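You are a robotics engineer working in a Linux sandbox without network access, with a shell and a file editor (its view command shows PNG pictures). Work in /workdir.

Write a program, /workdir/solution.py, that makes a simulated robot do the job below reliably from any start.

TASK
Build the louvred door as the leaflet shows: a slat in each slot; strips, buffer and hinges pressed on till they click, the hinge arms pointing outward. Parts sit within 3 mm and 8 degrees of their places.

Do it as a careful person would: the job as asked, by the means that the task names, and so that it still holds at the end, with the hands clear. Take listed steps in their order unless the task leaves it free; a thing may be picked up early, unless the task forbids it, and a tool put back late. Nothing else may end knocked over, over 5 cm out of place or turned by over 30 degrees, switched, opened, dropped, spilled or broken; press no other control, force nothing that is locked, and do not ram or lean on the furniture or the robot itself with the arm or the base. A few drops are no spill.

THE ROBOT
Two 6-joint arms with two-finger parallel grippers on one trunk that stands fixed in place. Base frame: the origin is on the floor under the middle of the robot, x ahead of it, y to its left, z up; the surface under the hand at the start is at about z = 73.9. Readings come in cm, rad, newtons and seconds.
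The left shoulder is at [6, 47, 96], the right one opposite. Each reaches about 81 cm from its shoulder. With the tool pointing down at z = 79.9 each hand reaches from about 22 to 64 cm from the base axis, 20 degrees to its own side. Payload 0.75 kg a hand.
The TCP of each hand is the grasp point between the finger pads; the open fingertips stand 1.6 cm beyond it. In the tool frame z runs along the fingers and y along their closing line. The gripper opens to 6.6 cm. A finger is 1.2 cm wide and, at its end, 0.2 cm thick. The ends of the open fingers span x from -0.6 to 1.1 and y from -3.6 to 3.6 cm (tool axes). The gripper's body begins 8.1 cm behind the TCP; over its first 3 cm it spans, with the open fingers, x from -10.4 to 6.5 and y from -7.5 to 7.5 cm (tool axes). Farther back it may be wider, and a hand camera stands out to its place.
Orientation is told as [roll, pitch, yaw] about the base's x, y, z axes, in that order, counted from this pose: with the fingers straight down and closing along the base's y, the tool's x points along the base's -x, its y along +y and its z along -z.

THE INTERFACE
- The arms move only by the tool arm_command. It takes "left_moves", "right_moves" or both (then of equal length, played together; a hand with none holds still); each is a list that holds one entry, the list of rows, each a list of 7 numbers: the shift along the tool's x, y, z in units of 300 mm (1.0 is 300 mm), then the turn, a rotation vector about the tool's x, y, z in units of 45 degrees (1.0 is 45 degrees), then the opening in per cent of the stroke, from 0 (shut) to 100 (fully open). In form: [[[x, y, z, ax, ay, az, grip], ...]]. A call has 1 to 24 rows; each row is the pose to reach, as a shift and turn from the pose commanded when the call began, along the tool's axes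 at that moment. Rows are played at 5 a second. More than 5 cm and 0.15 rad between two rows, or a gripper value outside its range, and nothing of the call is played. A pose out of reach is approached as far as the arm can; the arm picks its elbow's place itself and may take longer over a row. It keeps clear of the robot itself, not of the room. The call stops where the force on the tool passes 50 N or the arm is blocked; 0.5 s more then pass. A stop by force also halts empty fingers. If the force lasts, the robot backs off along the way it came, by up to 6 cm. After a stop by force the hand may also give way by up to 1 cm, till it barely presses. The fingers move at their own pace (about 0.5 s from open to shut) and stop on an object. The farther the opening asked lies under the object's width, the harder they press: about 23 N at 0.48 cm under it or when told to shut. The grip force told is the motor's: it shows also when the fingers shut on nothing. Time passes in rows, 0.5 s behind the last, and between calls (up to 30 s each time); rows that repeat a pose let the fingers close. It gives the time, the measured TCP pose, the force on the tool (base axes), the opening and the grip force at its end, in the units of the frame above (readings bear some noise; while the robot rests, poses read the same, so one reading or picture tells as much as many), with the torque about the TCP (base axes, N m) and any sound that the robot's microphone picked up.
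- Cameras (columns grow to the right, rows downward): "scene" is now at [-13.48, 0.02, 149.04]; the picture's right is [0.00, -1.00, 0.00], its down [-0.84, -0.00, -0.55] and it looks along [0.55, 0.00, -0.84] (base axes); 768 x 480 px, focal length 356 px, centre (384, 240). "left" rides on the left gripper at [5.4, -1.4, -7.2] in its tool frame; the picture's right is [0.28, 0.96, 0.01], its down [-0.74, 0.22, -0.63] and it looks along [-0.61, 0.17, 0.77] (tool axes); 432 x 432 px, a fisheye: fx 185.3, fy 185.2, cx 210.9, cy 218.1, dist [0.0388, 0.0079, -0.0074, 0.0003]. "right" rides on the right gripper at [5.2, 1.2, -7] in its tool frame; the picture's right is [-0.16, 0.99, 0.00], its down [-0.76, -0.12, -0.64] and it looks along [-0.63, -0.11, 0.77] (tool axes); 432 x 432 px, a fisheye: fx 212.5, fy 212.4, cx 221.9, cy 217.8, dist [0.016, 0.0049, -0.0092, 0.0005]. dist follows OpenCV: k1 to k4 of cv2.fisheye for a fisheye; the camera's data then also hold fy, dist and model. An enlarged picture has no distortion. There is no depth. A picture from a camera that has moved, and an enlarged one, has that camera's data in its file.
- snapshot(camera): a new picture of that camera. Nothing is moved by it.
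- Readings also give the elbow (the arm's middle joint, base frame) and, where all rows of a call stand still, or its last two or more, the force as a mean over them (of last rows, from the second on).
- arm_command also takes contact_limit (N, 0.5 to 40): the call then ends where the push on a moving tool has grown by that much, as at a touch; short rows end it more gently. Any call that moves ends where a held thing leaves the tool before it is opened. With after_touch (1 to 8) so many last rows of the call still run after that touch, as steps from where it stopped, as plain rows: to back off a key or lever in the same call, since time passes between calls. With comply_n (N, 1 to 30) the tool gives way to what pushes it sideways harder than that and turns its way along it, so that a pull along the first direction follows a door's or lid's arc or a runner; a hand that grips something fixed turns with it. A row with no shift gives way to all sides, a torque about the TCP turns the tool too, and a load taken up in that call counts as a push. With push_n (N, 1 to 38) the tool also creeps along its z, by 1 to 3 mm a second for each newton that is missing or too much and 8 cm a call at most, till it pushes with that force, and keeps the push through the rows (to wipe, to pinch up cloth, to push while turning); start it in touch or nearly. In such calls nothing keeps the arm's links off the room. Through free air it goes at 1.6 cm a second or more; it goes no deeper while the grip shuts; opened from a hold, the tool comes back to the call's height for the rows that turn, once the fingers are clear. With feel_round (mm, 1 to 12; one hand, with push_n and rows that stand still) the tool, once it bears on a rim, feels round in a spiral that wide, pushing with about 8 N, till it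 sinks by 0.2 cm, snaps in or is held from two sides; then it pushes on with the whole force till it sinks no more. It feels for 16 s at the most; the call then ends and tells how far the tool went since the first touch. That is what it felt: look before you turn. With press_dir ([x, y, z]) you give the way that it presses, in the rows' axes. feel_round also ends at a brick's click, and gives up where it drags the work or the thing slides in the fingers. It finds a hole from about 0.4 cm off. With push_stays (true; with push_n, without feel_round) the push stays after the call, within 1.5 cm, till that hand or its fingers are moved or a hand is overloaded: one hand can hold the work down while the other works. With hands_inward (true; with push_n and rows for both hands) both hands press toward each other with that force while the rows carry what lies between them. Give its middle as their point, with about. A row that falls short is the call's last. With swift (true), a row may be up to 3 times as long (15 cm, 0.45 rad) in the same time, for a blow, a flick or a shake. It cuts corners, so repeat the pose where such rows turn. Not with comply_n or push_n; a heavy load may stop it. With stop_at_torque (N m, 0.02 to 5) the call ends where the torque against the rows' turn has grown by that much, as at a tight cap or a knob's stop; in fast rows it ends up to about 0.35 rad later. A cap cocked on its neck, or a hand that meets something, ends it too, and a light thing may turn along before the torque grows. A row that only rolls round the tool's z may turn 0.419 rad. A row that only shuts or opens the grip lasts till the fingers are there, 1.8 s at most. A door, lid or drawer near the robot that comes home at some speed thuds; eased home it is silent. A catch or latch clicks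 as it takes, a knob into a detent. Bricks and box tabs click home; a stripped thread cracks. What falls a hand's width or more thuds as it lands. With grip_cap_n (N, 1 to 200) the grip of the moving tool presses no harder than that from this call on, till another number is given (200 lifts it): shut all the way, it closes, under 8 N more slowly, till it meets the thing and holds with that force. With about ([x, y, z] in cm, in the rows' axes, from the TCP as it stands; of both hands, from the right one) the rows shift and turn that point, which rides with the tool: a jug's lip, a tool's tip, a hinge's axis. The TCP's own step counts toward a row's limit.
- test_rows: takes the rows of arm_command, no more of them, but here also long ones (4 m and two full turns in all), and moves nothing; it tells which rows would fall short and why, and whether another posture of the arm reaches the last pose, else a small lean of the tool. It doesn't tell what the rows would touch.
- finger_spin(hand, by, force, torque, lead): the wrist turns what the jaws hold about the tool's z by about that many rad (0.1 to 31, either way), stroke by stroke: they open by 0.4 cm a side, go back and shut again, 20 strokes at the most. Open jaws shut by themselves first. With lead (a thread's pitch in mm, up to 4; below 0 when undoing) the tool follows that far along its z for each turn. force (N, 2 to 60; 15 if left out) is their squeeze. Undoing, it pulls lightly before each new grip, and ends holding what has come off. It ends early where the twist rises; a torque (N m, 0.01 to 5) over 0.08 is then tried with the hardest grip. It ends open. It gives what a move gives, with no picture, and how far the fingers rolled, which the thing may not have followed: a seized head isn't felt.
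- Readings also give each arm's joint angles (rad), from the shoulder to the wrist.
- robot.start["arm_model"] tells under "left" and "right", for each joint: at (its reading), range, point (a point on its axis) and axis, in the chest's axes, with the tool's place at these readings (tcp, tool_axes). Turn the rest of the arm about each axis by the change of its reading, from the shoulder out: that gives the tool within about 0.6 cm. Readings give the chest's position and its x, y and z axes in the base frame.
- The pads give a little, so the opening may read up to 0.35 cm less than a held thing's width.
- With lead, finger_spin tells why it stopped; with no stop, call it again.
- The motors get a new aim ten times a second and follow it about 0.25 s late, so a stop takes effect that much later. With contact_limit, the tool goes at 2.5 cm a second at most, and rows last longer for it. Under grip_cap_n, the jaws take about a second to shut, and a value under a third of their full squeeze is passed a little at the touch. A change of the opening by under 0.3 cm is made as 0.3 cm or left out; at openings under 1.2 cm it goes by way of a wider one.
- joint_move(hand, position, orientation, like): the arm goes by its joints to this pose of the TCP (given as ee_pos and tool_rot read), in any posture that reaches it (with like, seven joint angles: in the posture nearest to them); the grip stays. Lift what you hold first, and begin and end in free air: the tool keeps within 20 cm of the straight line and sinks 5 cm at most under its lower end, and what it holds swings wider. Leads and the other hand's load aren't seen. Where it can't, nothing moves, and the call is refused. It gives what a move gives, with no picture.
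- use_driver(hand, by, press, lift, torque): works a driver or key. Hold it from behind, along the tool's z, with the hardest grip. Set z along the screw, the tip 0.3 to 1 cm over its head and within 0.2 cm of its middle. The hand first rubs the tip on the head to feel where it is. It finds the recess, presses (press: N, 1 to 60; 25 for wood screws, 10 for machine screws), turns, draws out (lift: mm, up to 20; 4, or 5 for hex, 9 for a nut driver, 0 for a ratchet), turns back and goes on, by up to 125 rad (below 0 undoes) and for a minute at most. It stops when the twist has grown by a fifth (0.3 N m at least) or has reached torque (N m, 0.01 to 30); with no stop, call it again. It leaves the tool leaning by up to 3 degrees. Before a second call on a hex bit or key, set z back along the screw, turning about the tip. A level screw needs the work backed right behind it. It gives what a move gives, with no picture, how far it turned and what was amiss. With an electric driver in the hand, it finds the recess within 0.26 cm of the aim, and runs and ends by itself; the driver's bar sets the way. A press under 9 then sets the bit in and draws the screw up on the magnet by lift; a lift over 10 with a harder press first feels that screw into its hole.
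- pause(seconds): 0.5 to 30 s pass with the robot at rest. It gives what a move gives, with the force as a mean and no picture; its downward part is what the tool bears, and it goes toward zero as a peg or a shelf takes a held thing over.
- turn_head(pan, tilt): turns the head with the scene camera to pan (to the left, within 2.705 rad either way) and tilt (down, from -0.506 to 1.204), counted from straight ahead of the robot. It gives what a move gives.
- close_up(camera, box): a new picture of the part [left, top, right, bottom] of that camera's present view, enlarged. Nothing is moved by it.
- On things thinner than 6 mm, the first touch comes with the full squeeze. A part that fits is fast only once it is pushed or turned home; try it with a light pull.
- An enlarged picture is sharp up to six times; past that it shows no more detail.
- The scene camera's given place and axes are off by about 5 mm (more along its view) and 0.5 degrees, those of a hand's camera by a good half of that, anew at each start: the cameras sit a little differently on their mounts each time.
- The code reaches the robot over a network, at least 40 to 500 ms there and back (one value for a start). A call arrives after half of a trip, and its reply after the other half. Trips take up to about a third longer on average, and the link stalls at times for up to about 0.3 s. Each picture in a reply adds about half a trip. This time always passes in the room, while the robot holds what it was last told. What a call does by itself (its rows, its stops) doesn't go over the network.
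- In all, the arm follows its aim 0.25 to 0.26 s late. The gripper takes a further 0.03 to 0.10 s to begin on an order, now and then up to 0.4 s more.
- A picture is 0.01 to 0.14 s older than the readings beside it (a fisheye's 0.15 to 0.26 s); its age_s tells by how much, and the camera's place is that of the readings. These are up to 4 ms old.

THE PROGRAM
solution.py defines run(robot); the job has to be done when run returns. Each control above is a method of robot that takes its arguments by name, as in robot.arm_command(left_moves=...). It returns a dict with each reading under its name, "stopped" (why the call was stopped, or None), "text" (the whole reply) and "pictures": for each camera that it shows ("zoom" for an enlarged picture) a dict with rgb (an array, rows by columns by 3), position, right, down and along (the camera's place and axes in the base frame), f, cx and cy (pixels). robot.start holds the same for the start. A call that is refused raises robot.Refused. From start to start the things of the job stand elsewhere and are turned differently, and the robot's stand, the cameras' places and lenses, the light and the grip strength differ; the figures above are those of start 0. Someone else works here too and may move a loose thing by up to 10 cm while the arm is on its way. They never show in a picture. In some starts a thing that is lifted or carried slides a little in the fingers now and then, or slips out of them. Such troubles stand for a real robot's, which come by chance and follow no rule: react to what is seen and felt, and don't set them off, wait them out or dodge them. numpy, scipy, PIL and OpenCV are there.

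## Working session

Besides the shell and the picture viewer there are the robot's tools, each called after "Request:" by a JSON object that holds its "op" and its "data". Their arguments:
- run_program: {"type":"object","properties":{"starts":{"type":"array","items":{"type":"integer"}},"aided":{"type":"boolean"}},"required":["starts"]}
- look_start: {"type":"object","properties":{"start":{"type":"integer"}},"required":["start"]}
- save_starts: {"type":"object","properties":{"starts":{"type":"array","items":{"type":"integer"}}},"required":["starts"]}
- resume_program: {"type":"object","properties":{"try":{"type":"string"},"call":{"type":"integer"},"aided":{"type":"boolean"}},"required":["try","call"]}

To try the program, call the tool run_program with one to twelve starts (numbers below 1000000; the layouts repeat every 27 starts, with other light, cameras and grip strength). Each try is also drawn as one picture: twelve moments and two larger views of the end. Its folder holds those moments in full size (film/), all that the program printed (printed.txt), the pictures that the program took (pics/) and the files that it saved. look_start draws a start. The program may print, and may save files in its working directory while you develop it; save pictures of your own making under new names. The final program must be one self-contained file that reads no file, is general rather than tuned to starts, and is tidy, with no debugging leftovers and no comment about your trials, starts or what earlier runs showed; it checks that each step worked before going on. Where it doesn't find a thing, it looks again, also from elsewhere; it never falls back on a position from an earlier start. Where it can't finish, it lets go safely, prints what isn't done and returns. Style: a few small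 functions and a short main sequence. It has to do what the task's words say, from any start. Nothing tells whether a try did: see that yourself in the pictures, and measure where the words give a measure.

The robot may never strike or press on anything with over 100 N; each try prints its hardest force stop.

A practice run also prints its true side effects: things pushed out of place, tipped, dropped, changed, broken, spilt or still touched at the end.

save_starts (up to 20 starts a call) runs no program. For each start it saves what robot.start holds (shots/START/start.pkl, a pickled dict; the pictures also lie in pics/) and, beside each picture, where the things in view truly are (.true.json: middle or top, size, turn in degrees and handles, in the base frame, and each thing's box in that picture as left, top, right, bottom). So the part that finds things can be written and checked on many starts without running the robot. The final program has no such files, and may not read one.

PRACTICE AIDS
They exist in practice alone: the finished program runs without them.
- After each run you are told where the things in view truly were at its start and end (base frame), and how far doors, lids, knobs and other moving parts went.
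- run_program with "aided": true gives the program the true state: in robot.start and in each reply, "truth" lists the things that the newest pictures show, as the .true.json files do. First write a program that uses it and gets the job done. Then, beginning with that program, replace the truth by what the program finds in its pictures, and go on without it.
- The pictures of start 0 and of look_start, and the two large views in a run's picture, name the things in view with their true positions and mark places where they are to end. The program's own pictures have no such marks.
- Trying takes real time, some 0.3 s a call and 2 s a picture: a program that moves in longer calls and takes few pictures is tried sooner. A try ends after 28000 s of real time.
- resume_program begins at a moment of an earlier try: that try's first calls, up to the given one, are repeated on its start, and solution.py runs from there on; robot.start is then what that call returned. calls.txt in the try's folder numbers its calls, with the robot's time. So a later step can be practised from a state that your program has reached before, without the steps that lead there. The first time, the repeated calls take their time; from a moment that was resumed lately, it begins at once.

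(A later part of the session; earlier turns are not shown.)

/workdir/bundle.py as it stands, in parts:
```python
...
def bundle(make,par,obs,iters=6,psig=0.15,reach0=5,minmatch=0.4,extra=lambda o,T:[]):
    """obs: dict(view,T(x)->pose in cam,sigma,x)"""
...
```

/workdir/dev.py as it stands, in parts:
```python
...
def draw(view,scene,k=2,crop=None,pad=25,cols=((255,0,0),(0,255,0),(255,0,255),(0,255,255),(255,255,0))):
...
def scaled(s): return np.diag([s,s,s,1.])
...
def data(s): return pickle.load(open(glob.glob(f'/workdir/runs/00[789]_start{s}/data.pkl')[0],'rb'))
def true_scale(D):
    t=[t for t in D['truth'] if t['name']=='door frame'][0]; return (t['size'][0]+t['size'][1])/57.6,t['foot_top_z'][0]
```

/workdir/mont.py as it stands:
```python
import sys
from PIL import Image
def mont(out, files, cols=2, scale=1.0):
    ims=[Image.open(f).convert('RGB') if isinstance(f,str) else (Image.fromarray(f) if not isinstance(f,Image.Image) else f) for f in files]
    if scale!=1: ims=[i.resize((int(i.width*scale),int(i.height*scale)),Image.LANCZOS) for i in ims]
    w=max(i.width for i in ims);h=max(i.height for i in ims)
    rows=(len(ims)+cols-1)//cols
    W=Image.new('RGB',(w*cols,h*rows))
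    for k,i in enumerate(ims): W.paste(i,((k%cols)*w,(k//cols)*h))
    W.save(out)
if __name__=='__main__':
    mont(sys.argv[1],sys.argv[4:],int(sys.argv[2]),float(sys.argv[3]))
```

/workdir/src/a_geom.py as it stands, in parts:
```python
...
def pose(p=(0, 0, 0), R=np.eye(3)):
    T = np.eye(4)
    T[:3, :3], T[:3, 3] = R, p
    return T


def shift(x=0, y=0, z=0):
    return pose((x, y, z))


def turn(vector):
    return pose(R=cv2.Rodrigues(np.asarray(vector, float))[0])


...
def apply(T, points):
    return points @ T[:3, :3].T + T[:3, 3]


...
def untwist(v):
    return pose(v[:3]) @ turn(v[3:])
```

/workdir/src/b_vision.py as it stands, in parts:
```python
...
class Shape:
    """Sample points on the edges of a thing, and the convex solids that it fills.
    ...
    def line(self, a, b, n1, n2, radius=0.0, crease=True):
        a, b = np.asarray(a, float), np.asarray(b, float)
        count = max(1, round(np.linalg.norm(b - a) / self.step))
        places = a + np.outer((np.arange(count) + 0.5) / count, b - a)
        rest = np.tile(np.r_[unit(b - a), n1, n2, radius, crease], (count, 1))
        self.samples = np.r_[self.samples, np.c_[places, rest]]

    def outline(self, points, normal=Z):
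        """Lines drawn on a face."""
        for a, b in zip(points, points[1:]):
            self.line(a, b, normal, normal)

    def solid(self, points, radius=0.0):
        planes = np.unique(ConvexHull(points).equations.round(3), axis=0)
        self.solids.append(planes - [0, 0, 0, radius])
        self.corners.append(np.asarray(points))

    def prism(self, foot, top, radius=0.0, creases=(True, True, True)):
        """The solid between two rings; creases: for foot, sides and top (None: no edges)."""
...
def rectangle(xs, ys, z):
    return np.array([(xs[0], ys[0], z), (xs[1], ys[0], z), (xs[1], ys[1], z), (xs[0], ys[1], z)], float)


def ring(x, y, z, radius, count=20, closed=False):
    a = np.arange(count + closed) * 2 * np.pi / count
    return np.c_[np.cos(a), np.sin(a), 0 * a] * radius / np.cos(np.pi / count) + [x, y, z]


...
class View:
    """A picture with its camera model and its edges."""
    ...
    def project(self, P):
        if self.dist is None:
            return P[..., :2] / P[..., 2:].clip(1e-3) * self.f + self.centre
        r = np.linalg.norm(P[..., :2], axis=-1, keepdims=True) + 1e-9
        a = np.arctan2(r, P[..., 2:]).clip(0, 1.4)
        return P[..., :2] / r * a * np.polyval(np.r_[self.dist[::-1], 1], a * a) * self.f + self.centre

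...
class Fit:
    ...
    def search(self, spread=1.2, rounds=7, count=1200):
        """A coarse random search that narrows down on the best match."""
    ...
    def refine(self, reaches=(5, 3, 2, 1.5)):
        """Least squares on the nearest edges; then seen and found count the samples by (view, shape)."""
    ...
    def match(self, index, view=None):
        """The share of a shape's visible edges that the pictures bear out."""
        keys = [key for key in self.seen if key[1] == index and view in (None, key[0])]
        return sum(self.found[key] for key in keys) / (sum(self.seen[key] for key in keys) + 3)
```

View /workdir/v/a.png

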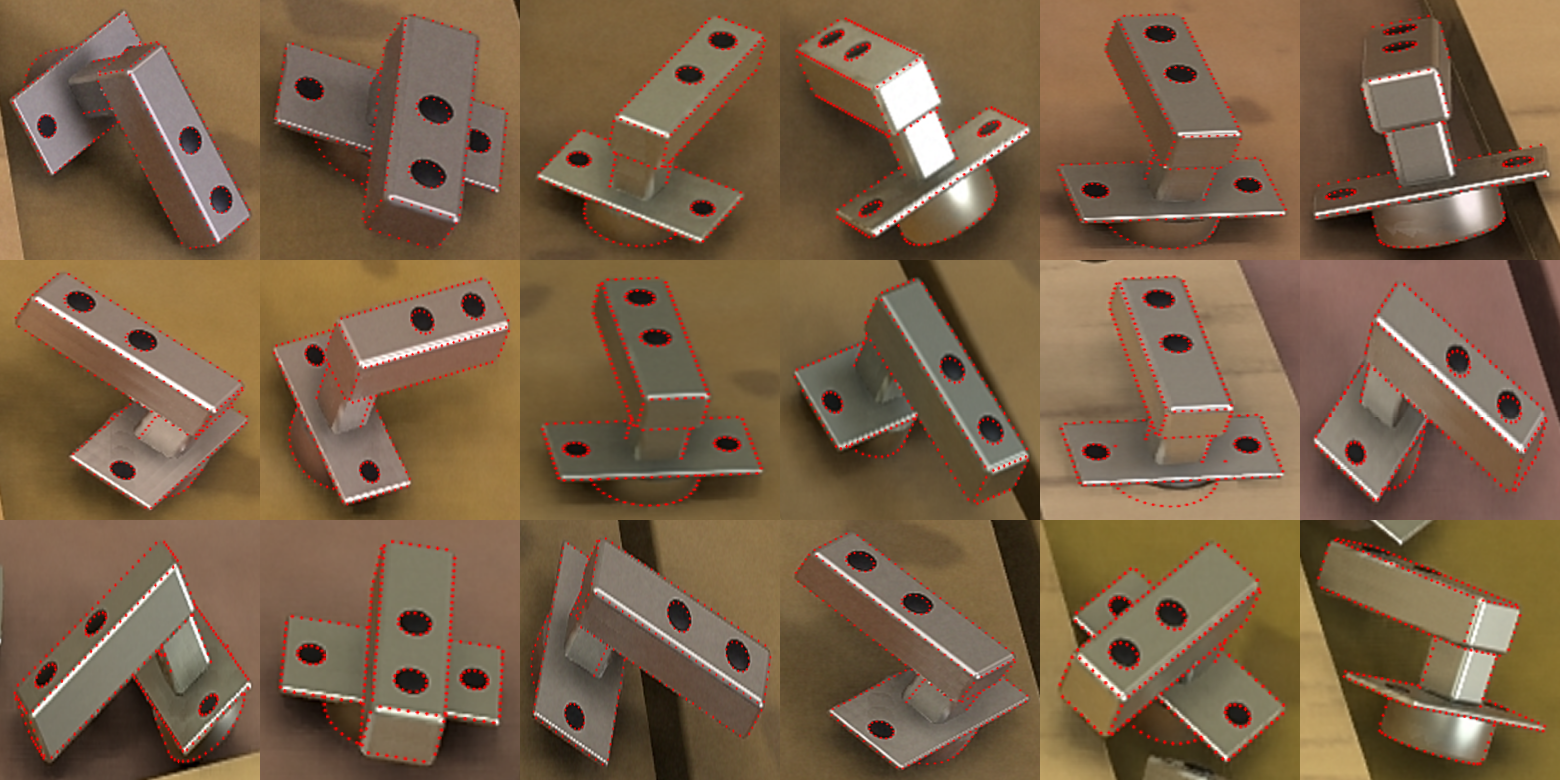

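```bash
cd /workdir; cat > t3.py <<'EOF'
from bundle import *
def buffer(pr,pd,br,bh,tr,th):
    s=Shape(0.151)
    s.prism(ring(0,0,-pd+.15,pr-.15,14),ring(0,0,0,pr-.15,14),.15,(False,False,None))
    s.prism(ring(0,0,.05,br-.05,24),ring(0,0,bh-.05,br-.05,24),0.05,(True,False,True))
    s.prism(ring(0,0,bh,tr-.25,14),ring(0,0,th-.25,tr-.25,14),0.25,(None,False,False))
    s.outline(ring(0,0,bh,tr,14,True))
    return s
def strip(w,h0,L1,w1,h1,hx,hr):
    s=Shape(0.311)
    s.box((-15.3,15.3),(-w,w),(0,h0),0,(False,False,True))
    s.box((-L1,L1),(-w1,w1),(h0-.15,h1),0.15,(None,False,True))
    for x in(-hx,hx): s.outline(ring(x,0,h0,hr,14,True))
    return s
def frame(W,H,wx,wy,sy,m0,m1,cx,cy,cr,by,br,px,py,pr):
    s=Shape(0.411)
    s.box((-16.5,16.5),(-W,W),(-H,0),0,(False,False,True)); s.solids=[]
    s.solid(np.r_[rectangle((-16.5,16.5),(-W,W),-H),rectangle((-16.5,16.5),(-W,W),-.01)])
    for k in(-1,1):
        s.outline([(k*wx,-wy,0),(k*wx,wy,0)])
        s.outline([(-wx,k*wy,0)]+[(x+3*i,k*y,0) for i in range(8) for x,y in((m0,wy),(m0,sy),(m1,sy),(m1,wy))]+[(wx,k*wy,0)])
        s.outline(ring(k*cx,cy,0,cr,20,True))
        for j in(-1,1): s.prism(ring(k*px,j*py,0,pr,12),ring(k*px,j*py,.7,pr,12),0,(False,False,None))
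    s.outline(ring(0,by,0,br,14,True))
    return s
Ds=[data(s) for s in range(15)]
for D in Ds: del D['hand'],D['start']
ims=[]
par=dict(pr=.5,pd=1.0,br=.8,bh=1.3,tr=.5,th=1.9);obs=[];sh=buffer(**par)
for D in Ds:
    k,z=true_scale(D)
    for t,p in D['parts']:
        if t['name']=='door buffer':
            v=View(p);best=None
            for yaw in range(0,360,30):
                T0=pose(t['centre'])@turn(Z*yaw*DEG)
                T=lambda x,T0=T0,v=v,k=k:inv(v.told)@T0@untwist(x)@turn(Y*np.pi/2)@scaled(k)@shift(0,0,-.45)
                F=Fit([v],lambda x:[[(sh,T(x))]],[.7,.7,.5,.01,.01,.2]).search(count=400).refine()
                if best is None or F.score>best[0].score: best=F,T
            obs.append(dict(view=v,T=best[1],sigma=best[0].sigma,x=best[0].x)); v._distances=None
par=bundle(buffer,par,obs,6,reach0=4,minmatch=.25);sh=buffer(**par)
ims+=[cv2.resize(draw(o['view'],[(sh,o['T'](o['x']))],4,0,8),(260,260),interpolation=cv2.INTER_AREA) for o in obs[:6]]
par=dict(w=.8,h0=.6,L1=12.8,w1=.7,h1=1.6,hx=14.3,hr=.37);obs=[];sh=strip(**par)
for D in Ds:
    k,z=true_scale(D)
    for t,p in D['parts']:
        if t['name']=='cover strip':
            v=View(p);T0=pose(t['centre'])@turn(Z*t['yaw']*DEG)
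            T=lambda x,T0=T0,v=v,k=k:inv(v.told)@T0@untwist(x)@scaled(k)@shift(0,0,-.8)
            F=Fit([v],lambda x:[[(sh,T(x))]],[.8,.8,.5,.01,.01,.015]).search().refine()
            obs.append(dict(view=v,T=T,sigma=F.sigma,x=F.x)); v._distances=None
par=bundle(strip,par,obs,6,reach0=4,minmatch=.25);sh=strip(**par)
for o in obs[:18:3]:
    T=o['T'](o['x']); e=min((apply(T,np.array([x,0,1.])) for x in(-13.5,13.5)),key=lambda p:p[2]); u,w=(o['view'].project(e)*3).astype(int)
    ims.append(draw(o['view'],[(sh,T)],3)[max(0,w-130):w+130,max(0,u-130):u+130])
par=dict(W=12.3,H=3.4,wx=13.5,wy=7,sy=8,m0=-9.97,m1=-8.83,cx=10.5,cy=10.3,cr=1.36,by=-10.3,br=.56,px=14.3,py=7.8,pr=.29);obs=[];sh=frame(**par)
for D in Ds:
    k,z=true_scale(D); t,p=D['parts'][0]
    v=View(p);T0=pose(t['centre'])@turn(Z*t['yaw']*DEG)
    T=lambda x,T0=T0,v=v,k=k:inv(v.told)@T0@untwist(x)@scaled(k)@shift(0,0,1.2)
    F=Fit([v],lambda x:[[(sh,T(x))]],[.8,.8,.8,.015,.015,.015]).search().refine()
    obs.append(dict(view=v,T=T,sigma=F.sigma,x=F.x)); v._distances=None
par=bundle(frame,par,obs,4,reach0=3,minmatch=.25)
for o in obs: print(o['x'])
mont('v/a.png',ims,6,1)
EOF
time python3 t3.py
```

```text
[0.89 0.82 0.73 0.87 0.78 0.78 0.84 0.71 0.71 0.78 0.67 0.77 0.82 0.76 0.76]
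{'pr': 0.495, 'pd': 1.092, 'br': 0.792, 'bh': 1.213, 'tr': 0.5, 'th': 1.819}
[0.77 0.88 0.84 0.96 0.87 0.96 0.74 0.75 0.93 0.96 0.79 0.77 0.94 0.95 0.93 0.94 0.88 0.81 0.96 0.96 0.82 0.96 0.75 0.94 0.91 0.81 0.96 0.94 0.93 0.74]
{'w': 0.811, 'h0': 0.492, 'L1': 12.805, 'w1': 0.726, 'h1': 1.473, 'hx': 14.297, 'hr': 0.349}
[0.97 0.94 0.97 0.87 0.88 0.9  0.95 0.91 0.97 0.98 0.93 0.94 0.92 0.9  0.93]
{'W': 12.308, 'H': 3.33, 'wx': 13.496, 'wy': 6.98, 'sy': 8.007, 'm0': -9.973, 'm1': -8.863, 'cx': 10.498, 'cy': 10.287, 'cr': 1.343, 'by': -10.306, 'br': 0.545, 'px': 14.301, 'py': 7.801, 'pr': 0.288}
[ 0.754 -0.308  0.693 -0.002 -0.001 -0.003]
[-0.65  -0.036 -0.28  -0.001  0.005  0.012]
[-0.852 -0.418  0.43  -0.     0.003 -0.001]
[ 0.353 -0.283  0.394  0.006 -0.003  0.003]
[-0.504  0.218  0.363  0.002  0.001  0.013]
[-0.276  0.172  0.332  0.     0.005 -0.005]
[-0.236  0.987 -0.033  0.006  0.002  0.011]
[ 0.145  0.673  0.26   0.007 -0.002  0.001]
[ 0.232  0.342 -0.466  0.    -0.001 -0.012]
[ 0.914 -0.185 -0.634 -0.004 -0.008  0.007]
[-0.563  0.136 -0.054 -0.002  0.009  0.006]
[-0.523  1.013 -0.177  0.006 -0.002 -0.001]
[-0.311  0.606 -0.311  0.003  0.     0.005]
[-0.505  0.986  0.031  0.003 -0.003 -0.002]
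[-0.659 -0.035  0.067  0.001  0.007 -0.003]
real	0m11.335s
user	0m14.324s
sys	0m0.383s
```

View /workdir/v/a.png

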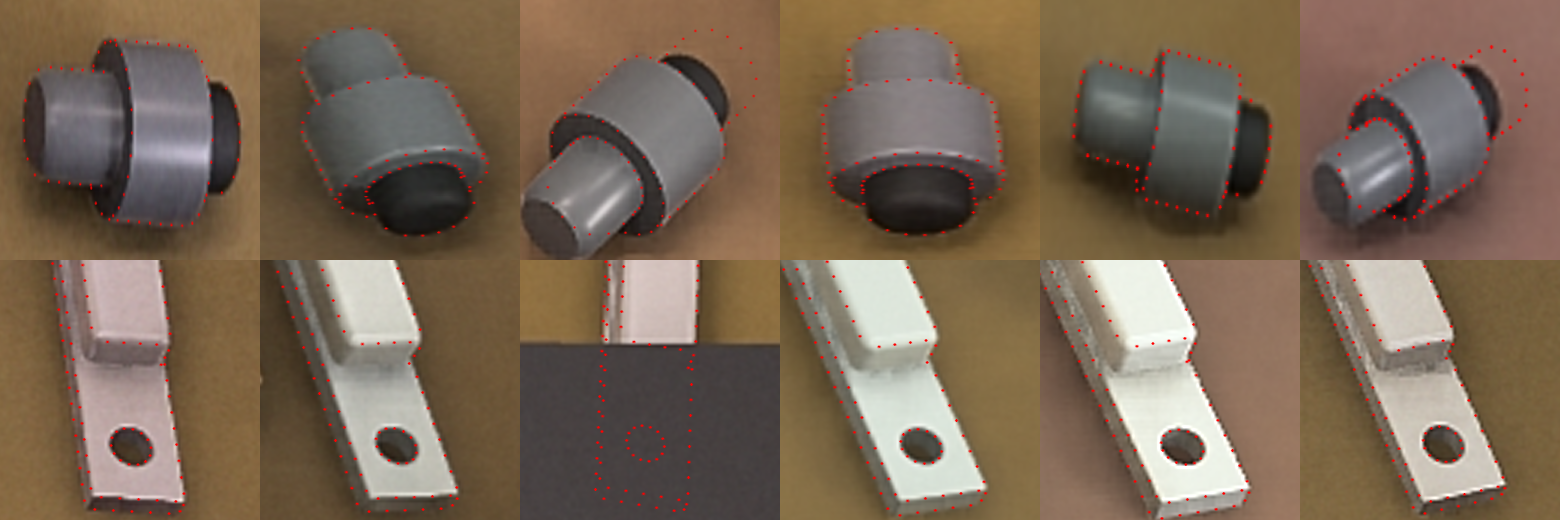

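```bash
cd /workdir
cat > t4.py <<'EOF'
from bundle import *
def fingers(w,xt0,xt1,yt0,yt1,xb0,xb1,yb0,yb1,zt):
    s=Shape(0.151)
    for k in(-1,1):
        s.prism(rectangle((xb0,xb1),(k*(w/2+yb0),k*(w/2+yb1)),-2.5),rectangle((xt0,xt1),(k*(w/2+yt0),k*(w/2+yt1)),zt),0,(None,False,False))
        s.solid(np.r_[rectangle((-1.8,2.0),(k*(w/2+.5),k*(w/2+2.3)),-2.5),rectangle((-3,3.0),(k*(w/2+.7),k*(w/2+3)),-4.2),rectangle((-3,3),(k*(w/2+.9),k*(w/2+3)),-7.5)])
    return s
par=dict(xt0=-.05,xt1=1.0,yt0=0,yt1=.2,xb0=-1.75,xb1=1.9,yb0=.58,yb1=2.2,zt=1.6)
if __name__=='__main__':
  obs=[]
  for s in range(15):
    D=data(s)
    for name in('left','right'):
        hs={round(h['width']):h for h in D['hand'] if h['name']==name}
        for h in hs.values():
            v=View(h['pic']); M=inv(h['read'])@v.told
            T=lambda x,M=M:inv(pose(x[:3])@M@turn(x[3:]))
            sh=fingers(h['width'],**par)
            F=Fit([v],lambda x:[[(sh,T(x))]],[.25]*3+[.005]*3).search(count=500).refine(); v._distances=None
            obs.append(dict(view=v,T=T,sigma=F.sigma,x=F.x,w=h['width'],s=s,name=name))
  ims=[]
  for w in (7,4,2,1):
    oo=[o for o in obs if round(o['w'])==w]; W=np.mean([o['w'] for o in oo]); print(W,np.std([o['w'] for o in oo]))
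    p=bundle(lambda **k:fingers(W,**k),par,oo,8,reach0=6,minmatch=.3); print('mean x',np.mean([o['x'] for o in oo],0),np.std([o['x'] for o in oo],0))
    ims+=[draw(o['view'],[(fingers(W,**p),o['T'](o['x']))],2)[260:620,60:800] for o in oo[:1]]
  for o in obs[:16]: print(o['s'],o['name'],o['w'],o['x'])
  mont('v/a.png',ims,2,1)
EOF
time python3 t4.py
```

```text
6.586666666666668 0.01738453974720705
[0.95 0.96 0.95 0.91 0.97 0.95 0.96 0.96 0.95 0.92 0.95 0.95 0.94 0.91 0.94 0.96 0.92 0.95 0.93 0.95 0.94 0.9  0.95 0.93 0.94 0.92 0.93 0.96 0.88 0.96]
{'xt0': -0.154, 'xt1': 0.819, 'yt0': 0.021, 'yt1': 0.195, 'xb0': -1.61, 'xb1': 1.649, 'yb0': 0.411, 'yb1': 2.019, 'zt': 1.645}
mean x [ 0.037  0.048  0.014  0.    -0.     0.   ] [0.279 0.179 0.326 0.002 0.001 0.004]
3.973076923076923 0.03171619712013585
[0.92 0.92 0.89 0.96 0.94 0.84 0.92 0.94 0.95 0.95 0.67 0.96 0.93 0.94 0.93 0.9  0.97 0.96 0.92 0.93 0.94 0.93 0.95 0.92 0.96 0.85]
{'xt0': -0.161, 'xt1': 0.819, 'yt0': 0.018, 'yt1': 0.194, 'xb0': -1.621, 'xb1': 1.652, 'yb0': 0.426, 'yb1': 2.014, 'zt': 1.66}
mean x [0.044 0.067 0.014 0.    0.    0.   ] [0.228 0.181 0.243 0.001 0.001 0.003]
1.991851851851852 0.029317803595797484
[0.85 0.94 0.84 0.84 0.88 0.94 0.95 0.95 0.86 0.94 0.69 0.79 0.92 0.95 0.86 0.86 0.83 0.89 0.87 0.89 0.92 0.91 0.94 0.85 0.97 0.89 0.93]
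{'xt0': -0.112, 'xt1': 0.855, 'yt0': 0.007, 'yt1': 0.169, 'xb0': -1.663, 'xb1': 1.66, 'yb0': 0.449, 'yb1': 2.004, 'zt': 1.611}
mean x [ 0.037  0.037  0.018  0.    -0.    -0.   ] [0.277 0.193 0.33  0.001 0.001 0.002]
0.6591999999999999 0.06317721108121187
[0.87 0.96 0.72 0.83 0.87 0.82 0.79 0.94 0.96 0.86 0.9  0.73 0.8  0.83 0.69 0.89 0.91 0.82 0.91 0.94 0.86 0.92 0.82 0.77 0.91]
{'xt0': -0.12, 'xt1': 0.837, 'yt0': 0.007, 'yt1': 0.169, 'xb0': -1.683, 'xb1': 1.65, 'yb0': 0.448, 'yb1': 2.0, 'zt': 1.604}
mean x [ 0.046  0.041  0.02   0.     0.001 -0.   ] [0.207 0.196 0.216 0.001 0.003 0.002]
0 left 6.59 [-0.189  0.251  0.743  0.002  0.001 -0.004]
0 left 0.62 [ 0.209  0.157  0.009  0.001  0.001 -0.003]
0 left 2.02 [-0.169  0.282  0.78   0.002 -0.001 -0.004]
0 right 6.6 [0.048 0.299 0.17  0.002 0.    0.002]
0 right 4.0 [0.078 0.317 0.223 0.001 0.001 0.001]
0 right 0.65 [0.065 0.329 0.05  0.001 0.001 0.001]
1 left 0.57 [-0.008  0.134 -0.289 -0.002  0.006  0.   ]
1 left 2.03 [-0.315  0.254  0.323 -0.     0.     0.002]
1 left 6.6 [-0.308  0.267  0.255 -0.002 -0.001  0.005]
1 left 4.0 [-0.312  0.26   0.262 -0.001  0.     0.004]
1 right 0.73 [ 0.06  -0.305  0.311  0.002  0.003 -0.004]
1 right 3.98 [ 0.298 -0.176 -0.114  0.    -0.002 -0.002]
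1 right 2.0 [ 0.363 -0.178 -0.169 -0.001 -0.003 -0.004]
1 right 6.6 [ 0.317 -0.15  -0.145  0.001 -0.002 -0.002]
2 left 4.0 [ 0.441  0.077 -0.02  -0.001  0.001 -0.001]
2 left 6.56 [ 0.456  0.094 -0.089 -0.001  0.001 -0.001]
real	0m9.313s
user	0m9.467s
sys	0m0.212s
```

View /workdir/v/a.png

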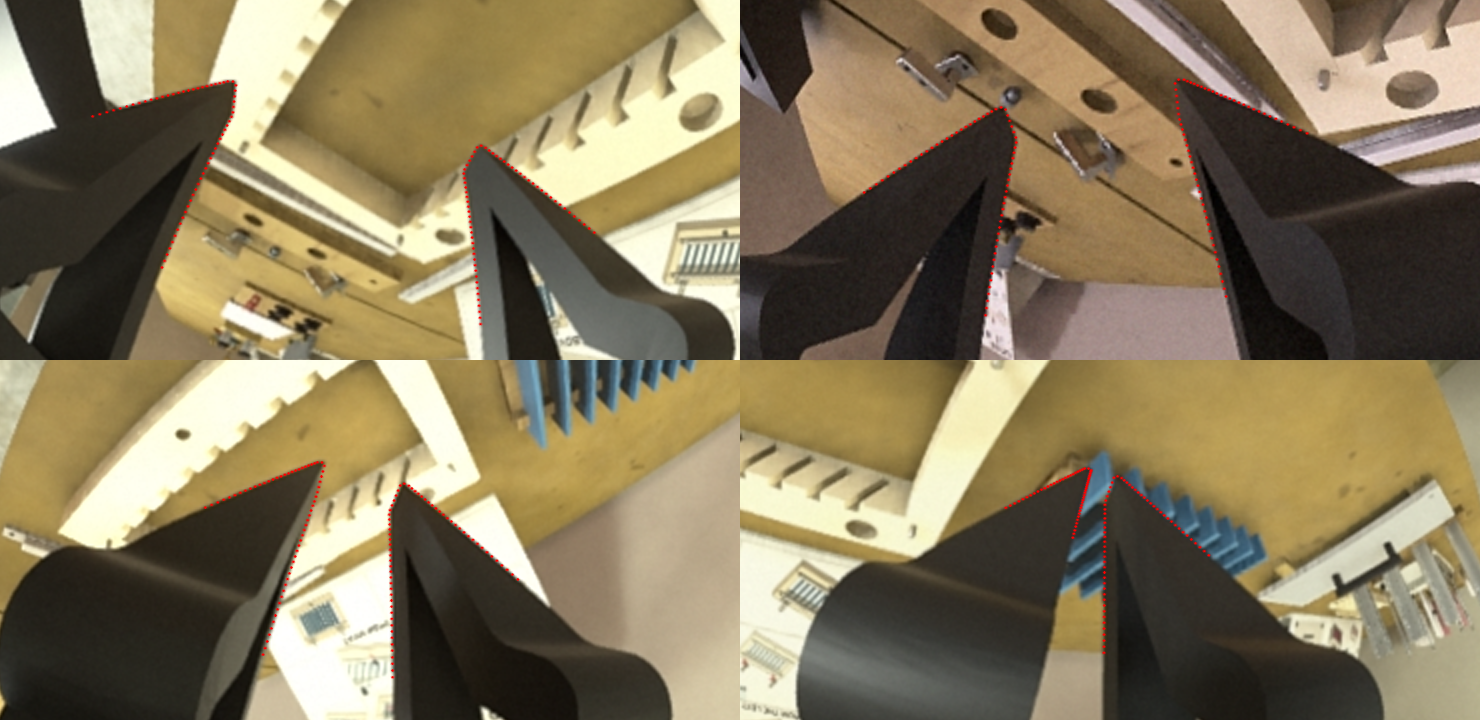

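```bash
cd /workdir; cat > src/c_shapes.py <<'EOF'

# ---------------------------------------------------------------- the kit, at its nominal size

FRAME_HEIGHT = 3.4
SLOT_LEAN = 35 * DEG
SLOT_PITCH = 3.0
TIP = np.array([0.32, 0, 1.62])


def frame_shape():
    """Origin in the middle of the top face; the slots lean toward +x, the hinges go on at +y."""
    s = Shape(0.5)
    s.box((-16.5, 16.5), (-12.3, 12.3), (-FRAME_HEIGHT, 0), creases=(False, False, True))
    s.solids, s.corners = [], []
    slots = SLOT_PITCH * np.arange(8)
    for k in (-1, 1):
        s.box((-16.5, 16.5), sorted((7 * k, 12.3 * k)), (-FRAME_HEIGHT, 0), creases=(None,) * 3)
        s.box(sorted((13.5 * k, 16.5 * k)), (-7, 7), (-FRAME_HEIGHT, 0), creases=(None,) * 3)
        mouths = [(x + dx, k * y, 0) for x in slots for dx, y in ((-9.97, 7), (-9.97, 8), (-8.86, 8), (-8.86, 7))]
        s.outline([(-13.5, 0, 0), (-13.5, 7 * k, 0), *mouths, (13.5, 7 * k, 0), (13.5, 0, 0)])
        s.outline([(-13.5, 7 * k, -FRAME_HEIGHT), (13.5, 7 * k, -FRAME_HEIGHT)], -k * Y)
        s.outline([(13.5 * k, -7, -FRAME_HEIGHT), (13.5 * k, 7, -FRAME_HEIGHT)], -k * X)
        s.outline(ring(10.5 * k, 10.3, 0, 1.35, closed=True))
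        for y in (-7.8, 7.8):
            s.prism(ring(14.3 * k, y, 0, 0.29, 10), ring(14.3 * k, y, 0.8, 0.29, 10), creases=(None, False, None))
    s.outline(ring(0, -10.3, 0, 0.55, 12, closed=True))
    return s


def slat_shape():
    """Origin in the middle; its length runs along y, its width along z."""
    s = Shape(0.3)
    s.box((-0.3, 0.3), (-7.9, 7.9), (-1.6, 1.6), 0.2, creases=(False,) * 3)
    return s


def strip_shape():
    """Origin in the middle of the underside; its length runs along y."""
    s = Shape(0.4)
    s.box((-0.8, 0.8), (-15.3, 15.3), (0, 0.5), creases=(False, False, True))
    s.box((-0.72, 0.72), (-12.8, 12.8), (0.35, 1.55), 0.15, creases=(None, False, True))
    for y in (-14.3, 14.3):
        s.outline(ring(0, y, 0.5, 0.35, 14, closed=True))
    return s


HINGE_DOTS = np.array([(0, 1.89, 2.88, 0.345), (0, 3.7, 2.88, 0.345), (-1.8, 0, 0.12, 0.3), (1.8, 0, 0.12, 0.3)])


def hinge_shape():
    """Origin under the plate, on the cup's axis; the arm points along +y."""
    s = Shape(0.25)
    s.prism(ring(0, 0, -1.12, 1.28), ring(0, 0, 0, 1.28), creases=(False, False, None))
    s.box((-2.4, 2.4), (-1.18, 1.18), (0, 0.12), creases=(False, None, False))
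    s.box((-0.56, 0.56), (-0.62, 0.36), (0.12, 1.57), creases=(None, False, None))
    s.box((-0.78, 0.78), (-0.75, 4.64), (1.57, 2.88), 0.1)
    for dot in HINGE_DOTS:
        s.outline(ring(*dot, 14, closed=True))
    return s


def buffer_shape():
    """Origin under the body, where the peg begins; the black tip points along +z."""
    s = Shape(0.15)
    s.prism(ring(0, 0, -0.95, 0.35, 14), ring(0, 0, 0, 0.35, 14), 0.15, (False, False, None))
    s.prism(ring(0, 0, 0.05, 0.75, 24), ring(0, 0, 1.15, 0.75, 24), 0.05, (True, False, True))
    s.prism(ring(0, 0, 1.2, 0.25, 14), ring(0, 0, 1.56, 0.25, 14), 0.25, (None, False, False))
    s.outline(ring(0, 0, 1.21, 0.5, 14, closed=True))
    return s


def gripper_shape(width, edges=None):
    """The gripper in the tool frame; with edges=False, the outline of the fingers' ends is sampled."""
    s = Shape(0.15)
    for k in (-1, 1):
        tip, waist, bulge, root = (rectangle(xs, k * (width / 2 + np.array(ys)), z) for xs, ys, z in (
            ((-0.17, 0.8), (0.02, 0.195), 1.63), ((-1.63, 1.63), (0.42, 2.02), -2.5),
            ((-2.6, 3.0), (0.6, 3.0), -4.0), ((-2.8, 3.0), (0.8, 3.0), -7.6)))
        s.prism(waist, tip, creases=(None, edges, edges))
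        s.solid(np.r_[waist, bulge, root])
    s.box((-2.2, 2.2), (-7.5, 7.5), (-10.2, -7.7), creases=(None,) * 3)
    s.box((-3.8, 2.0), (-2.4, 2.4), (-22, -10.2), creases=(None,) * 3)
    s.solid(np.r_[rectangle((-10.5, -6.0), (-2.3, 2.3), -10.2), rectangle((-11.4, -3.8), (-2.3, 2.3), -12.3),
                  rectangle((-7.5, -3.8), (-2.3, 2.3), -14.2)])
    return s


FRAME, SLAT, STRIP, HINGE, BUFFER = frame_shape(), slat_shape(), strip_shape(), hinge_shape(), buffer_shape()

EOF
cat > t5.py <<'EOF'
from dev import *
out=[]
for s in range(15):
    D=data(s);k,z=true_scale(D);t,p=D['parts'][0]
    W=shift(t['centre'][0],t['centre'][1],z+3.4*k)@turn(Z*t['yaw']*DEG)@scaled(k)
    for name in('left','right'):
        hs=[h for h in D['hand'] if h['name']==name]
        vs=[View(h['pic']) for h in hs]
        M=inv(hs[0]['read'])@vs[0].told
        op=[(v,gripper_shape(h['width'],False)) for v,h in zip(vs,hs) if h['width']>6][:2]
        Mx=lambda x:pose(x[:3])@M@turn(x[3:])
        F=Fit([v for v,g in op],lambda x:[[(g,inv(Mx(x)))] for v,g in op],[.3]*3+[.005]*3).search().refine(); M=Mx(F.x)
        ms=[]
        for h,v in zip(hs,vs):
            g=gripper_shape(h['width'])
            H=lambda x:h['read']@untwist(x)
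            F=Fit([v],lambda x:[[(FRAME,inv(H(x)@M)@W),(g,inv(M))]],[.7]*3+[.05]*3).search().refine()
            ms.append((round(float(F.match(0)),2),F.seen.get((0,0),0)))
            out.append(dict(s=s,name=name,q=h['q'],cmd=h['cmd'],prev=h['prev'],read=h['read'],x=F.x,cov=F.spread,m=F.match(0),n=F.seen.get((0,0),0)))
            if s in(0,11): print(s,name,h['q'],F.x[:3],F.x[3:]/DEG,ms[-1],np.sqrt(np.diag(F.spread))[[0,3]])
        if s not in (0,11): print(s,name,[m for m,n in ms])
pickle.dump(out,open('arm_obs.pkl','wb'))
EOF
time python3 t5.py
```

```text
0 left [-0.595  0.424  1.463 -0.539  1.03   0.466] [-0.076 -0.067 -0.201] [ 0.678 -0.402 -2.057] (0.86, 645) [0.064 0.002]
0 left [-0.637  0.096  1.922 -0.367  0.719  1.295] [ 0.029  0.126 -0.134] [ 0.163 -0.7   -2.43 ] (0.83, 688) [0.043 0.003]
0 left [-0.564  0.625  0.991 -0.159  1.386  1.246] [ 0.03  -0.091 -0.104] [ 0.231 -0.938 -1.729] (0.84, 611) [0.038 0.004]
0 left [-0.99   0.625  1.229  0.045  1.292  0.344] [ 0.118 -0.063  0.032] [ 1.07  -0.355 -1.976] (0.86, 392) [0.044 0.002]
0 left [-1.08   0.37   1.491  0.435  1.283 -0.229] [ 0.214 -0.035  0.031] [ 1.094  0.506 -1.84 ] (0.81, 504) [0.065 0.003]
0 left [-0.813  0.867  0.869 -0.216  0.915 -1.679] [-0.098  0.043 -0.08 ] [ 0.037  0.866 -2.101] (0.76, 448) [0.047 0.003]
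0 left [-0.813  0.819  0.787  0.251  1.876 -1.751] [0.015 0.193 0.205] [-0.058  1.344 -1.158] (0.81, 160) [0.146 0.007]
0 left [-1.063  0.237  1.684  0.408  1.058 -0.169] [ 0.269 -0.003  0.094] [ 1.088  0.195 -2.046] (0.79, 419) [0.104 0.004]
0 left [-0.939  0.428  1.576  0.367  1.216 -1.189] [0.157 0.105 0.052] [ 0.163  1.127 -1.832] (0.81, 251) [0.053 0.005]
0 left [-0.778  0.777  0.969 -0.339  1.319  0.789] [ 0.033 -0.123 -0.087] [ 0.448 -0.795 -1.791] (0.82, 490) [0.033 0.002]
0 right [ 0.672  0.665  1.265  0.637  1.405 -0.822] [-0.014  0.148 -0.17 ] [-0.674 -0.524 -2.024] (0.86, 239) [0.047 0.003]
0 right [ 0.934  0.529  1.435 -0.274  1.351 -0.761] [0.136 0.238 0.081] [-0.658 -0.192 -1.556] (0.9, 419) [0.028 0.003]
0 right [ 0.702  0.489  1.388 -0.117  1.03  -0.066] [ 0.133 -0.118  0.053] [-0.882  0.514 -1.421] (0.84, 392) [0.043 0.003]
0 right [ 0.646  0.611  1.075  0.192  1.176 -1.178] [ 0.139 -0.083 -0.043] [-0.969 -0.719 -1.631] (0.84, 426) [0.058 0.003]
0 right [ 0.719  0.705  1.119 -0.332  1.449 -0.124] [ 0.141 -0.108  0.15 ] [-1.375  0.53  -1.99 ] (0.84, 192) [0.07  0.007]
0 right [ 0.873  0.494  1.398 -0.01   0.955  1.096] [-0.056 -0.178 -0.069] [ 0.07   0.974 -1.321] (0.91, 482) [0.034 0.002]
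0 right [ 0.864  0.716  1.131 -0.339  1.702  1.67 ] [-0.112 -0.224  0.058] [ 0.572  1.452 -2.186] (0.94, 205) [0.066 0.006]
0 right [ 0.86   0.946  0.564 -0.18   1.785  1.368] [-0.081 -0.212 -0.022] [ 0.257  1.323 -2.12 ] (0.92, 384) [0.048 0.002]
0 right [0.773 0.234 1.78  0.326 0.728 0.489] [-0.023 -0.105 -0.126] [-0.302  0.714 -1.244] (0.87, 506) [0.044 0.002]
0 right [ 0.85   0.836  0.639 -0.283  1.583  0.532] [ 0.069 -0.222  0.045] [-0.588  1.155 -1.825] (0.93, 384) [0.093 0.004]
1 left [0.88, 0.87, 0.76, 0.83, 0.88, 0.86, 0.86, 0.88, 0.8, 0.87]
1 right [0.82, 0.82, 0.81, 0.78, 0.82, 0.79, 0.81, 0.83, 0.84, 0.83]
2 left [0.83, 0.76, 0.77, 0.87, 0.83, 0.84, 0.75, 0.88, 0.87, 0.89]
2 right [0.75, 0.83, 0.66, 0.78, 0.85, 0.89, 0.67, 0.76, 0.94, 0.79]
3 left [0.87, 0.89, 0.89, 0.87, 0.88, 0.85, 0.89, 0.8, 0.86, 0.85]
3 right [0.84, 0.71, 0.83, 0.73, 0.82, 0.76, 0.82, 0.74, 0.93, 0.82]
4 left [0.83, 0.83, 0.9, 0.77, 0.8, 0.85, 0.79, 0.84, 0.84, 0.86]
4 right [0.86, 0.87, 0.81, 0.8, 0.86, 0.82, 0.82, 0.88, 0.81, 0.82]
5 left [0.86, 0.95, 0.87, 0.91, 0.85, 0.84, 0.86, 0.9, 0.87, 0.91]
5 right [0.89, 0.92, 0.88, 0.91, 0.92, 0.88, 0.91, 0.89, 0.86, 0.86]
6 left [0.81, 0.82, 0.85, 0.89, 0.89, 0.87, 0.87, 0.8, 0.82, 0.91]
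6 right [0.85, 0.89, 0.81, 0.85, 0.81, 0.9, 0.81, 0.87, 0.89, 0.75]
7 left [0.83, 0.84, 0.8, 0.86, 0.87, 0.9, 0.82, 0.84, 0.85, 0.8]
7 right [0.79, 0.77, 0.85, 0.83, 0.85, 0.79, 0.78, 0.84, 0.85, 0.78]
8 left [0.75, 0.7, 0.79, 0.87, 0.71, 0.8, 0.74, 0.78, 0.77, 0.82]
8 right [0.8, 0.81, 0.82, 0.82, 0.78, 0.78, 0.78, 0.78, 0.78, 0.68]
9 left [0.86, 0.84, 0.83, 0.76, 0.81, 0.85, 0.84, 0.82, 0.78, 0.81]
9 right [0.82, 0.84, 0.74, 0.83, 0.87, 0.85, 0.89, 0.84, 0.83, 0.77]
10 left [0.87, 0.81, 0.81, 0.92, 0.86, 0.89, 0.88, 0.89, 0.89, 0.88]
10 right [0.77, 0.75, 0.71, 0.77, 0.79, 0.74, 0.81, 0.85, 0.75, 0.86]
11 left [-0.939  0.302  1.766  0.464  1.152 -0.307] [-0.811  0.157 -0.704] [-5.621  2.792  3.98 ] (0.82, 227) [0.099 0.008]
11 left [-0.744 -0.016  2.217 -0.613  0.607  0.461] [ 0.316 -0.108  0.388] [-0.572  2.593  3.938] (0.87, 483) [0.057 0.002]
11 left [-0.768  0.6    1.237 -0.41   0.988 -0.447] [0.083 0.355 0.474] [-3.034  0.863  3.224] (0.9, 499) [0.053 0.002]
11 left [-0.602  0.775  0.845 -0.534  1.56  -2.108] [-0.297 -0.068  0.389] [ 0.045 -3.471  1.694] (0.91, 455) [0.073 0.003]
11 left [-0.923  0.384  1.59   0.674  1.37  -0.38 ] [-0.937 -0.081 -0.934] [-6.056  1.886  3.553] (0.9, 86) [0.478 0.017]
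11 left [-1.22   0.771  0.895  0.367  1.511 -1.328] [-0.609  0.077 -0.022] [-2.297 -2.069  2.062] (0.85, 644) [0.035 0.002]
11 left [-1.072  0.445  1.377  0.253  1.719 -0.955] [-0.56   0.346 -0.335] [-3.154 -1.024  1.518] (0.88, 251) [0.086 0.009]
11 left [-1.023  0.599  1.196  0.054  1.888 -2.122] [-0.707 -0.16  -0.142] [ 0.405 -2.481  1.113] (0.95, 167) [0.164 0.007]
11 left [-0.785  0.826  0.759 -0.428  1.285 -1.061] [-0.326  0.37   0.5  ] [-2.913 -1.253  2.45 ] (0.89, 540) [0.077 0.002]
11 left [-1.021  0.038  2.173  0.433  0.805  0.342] [0.09  0.61  0.056] [-1.272  2.376  3.781] (0.77, 678) [0.031 0.003]
11 right [ 0.845  0.607  1.257 -0.117  1.361 -1.107] [ 0.231 -0.027 -0.135] [ 0.006  1.092 -1.091] (0.8, 546) [0.031 0.003]
11 right [0.97  0.569 1.4   0.065 0.88  0.288] [ 0.06  -0.216 -0.026] [ 0.616  0.591 -1.334] (0.89, 492) [0.028 0.001]
11 right [ 1.07   0.817  0.876 -0.147  1.447  0.878] [-0.123 -0.255 -0.062] [ 0.887 -0.047 -1.128] (0.88, 467) [0.028 0.002]
11 right [ 1.234  0.536  1.239 -0.368  1.55   1.602] [-0.405 -0.215  0.   ] [ 0.526 -0.579 -0.973] (0.86, 469) [0.055 0.002]
11 right [0.761 0.834 0.852 0.387 1.552 0.836] [-0.106 -0.136 -0.062] [ 1.266  0.115 -0.93 ] (0.87, 541) [0.05  0.002]
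11 right [0.763 0.106 1.869 0.068 0.757 0.265] [-0.051 -0.222  0.009] [ 0.563  0.687 -1.479] (0.89, 571) [0.066 0.002]
11 right [ 1.278  0.368  1.738 -0.613  1.08   0.93 ] [-0.107 -0.477  0.078] [ 0.408 -0.261 -1.175] (0.81, 414) [0.051 0.003]
11 right [ 0.836  0.475  1.36  -0.028  1.712 -0.822] [ 0.244 -0.068 -0.016] [ 0.455  1.128 -0.716] (0.9, 449) [0.039 0.003]
11 right [ 0.578  0.391  1.545  0.396  1.323 -1.496] [ 0.24  -0.012 -0.133] [-0.722  0.707 -1.135] (0.89, 550) [0.036 0.003]
11 right [ 0.97   0.634  1.014 -0.176  1.639 -0.614] [ 0.269 -0.109 -0.014] [ 0.512  0.739 -0.96 ] (0.9, 331) [0.041 0.006]
12 left [0.78, 0.8, 0.84, 0.79, 0.75, 0.84, 0.83, 0.8, 0.81, 0.82]
12 right [0.87, 0.91, 0.92, 0.91, 0.89, 0.85, 0.82, 0.91, 0.75, 0.88]
13 left [0.77, 0.9, 0.8, 0.8, 0.79, 0.8, 0.72, 0.8, 0.77, 0.74]
13 right [0.81, 0.88, 0.89, 0.85, 0.88, 0.81, 0.88, 0.88, 0.89, 0.88]
14 left [0.65, 0.76, 0.78, 0.6, 0.55, 0.67, 0.67, 0.65, 0.63, 0.82]
14 right [0.83, 0.79, 0.75, 0.86, 0.83, 0.69, 0.81, 0.85, 0.83, 0.78]
real	0m15.953s
user	0m31.181s
sys	0m0.276s
```

```bash
cd /workdir; cat > t6.py <<'EOF'
from dev import *
O=pickle.load(open('arm_obs.pkl','rb'))
UP,FORE,HAND,BEND=30.594,30.0,19.97,0.1965
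def frames(q):
    T=np.eye(4);out=[]
    for ax,a,l in zip((Z,Y,Y,Z,Y,Z),q+[0,BEND,-BEND,0,0,0],(0,UP,FORE,0,0,HAND)):
        out.append((T[:3,3],T[:3,:3]@ax)); T=T@turn(ax*a)@shift(z=l)
    return out,T
W,H=200,110
im=np.full((H*9,W*8,3),255,np.uint8)
for n,(s,name) in enumerate([(s,n) for s in range(3,15) for n in('left','right')]):
    for o in O:
        if (o['s'],o['name'])!=(s,name) or o['n']<200: continue
        fr,T=frames(o['q']);R=T[:3,:3]
        J=np.array([np.r_[R.T@np.cross(a,T[:3,3]-p),R.T@a] for p,a in fr]).T
        dq=np.linalg.solve(J,o['x'])/DEG
        com=apply(T,np.array([-1.0,0,-11]))
        tau=[np.cross(com-p,-Z)@a for p,a in fr]
        for r,(j,sc) in enumerate(((3,14),(4,14),(5,150))):
            ox,oy=(n%8)*W+W//2,((n//8)*3+r)*H+H//2
            cv2.line(im,(ox-90,oy),(ox+90,oy),(200,200,200));cv2.line(im,(ox,oy-50),(ox,oy+50),(200,200,200))
            cv2.putText(im,f'{s}{name[0]} j{j+1}',(ox-95,oy-40),0,.4,(0,0,0))
            cv2.circle(im,(int(ox+tau[j]*sc),int(oy-dq[j]*11)),3,(255,0,0) if o['cmd'][j]>o['prev'][j] else (0,0,255),-1)
mont('v/a.png',[im],1)
EOF
python3 t6.py
```

```text
(no output)
```

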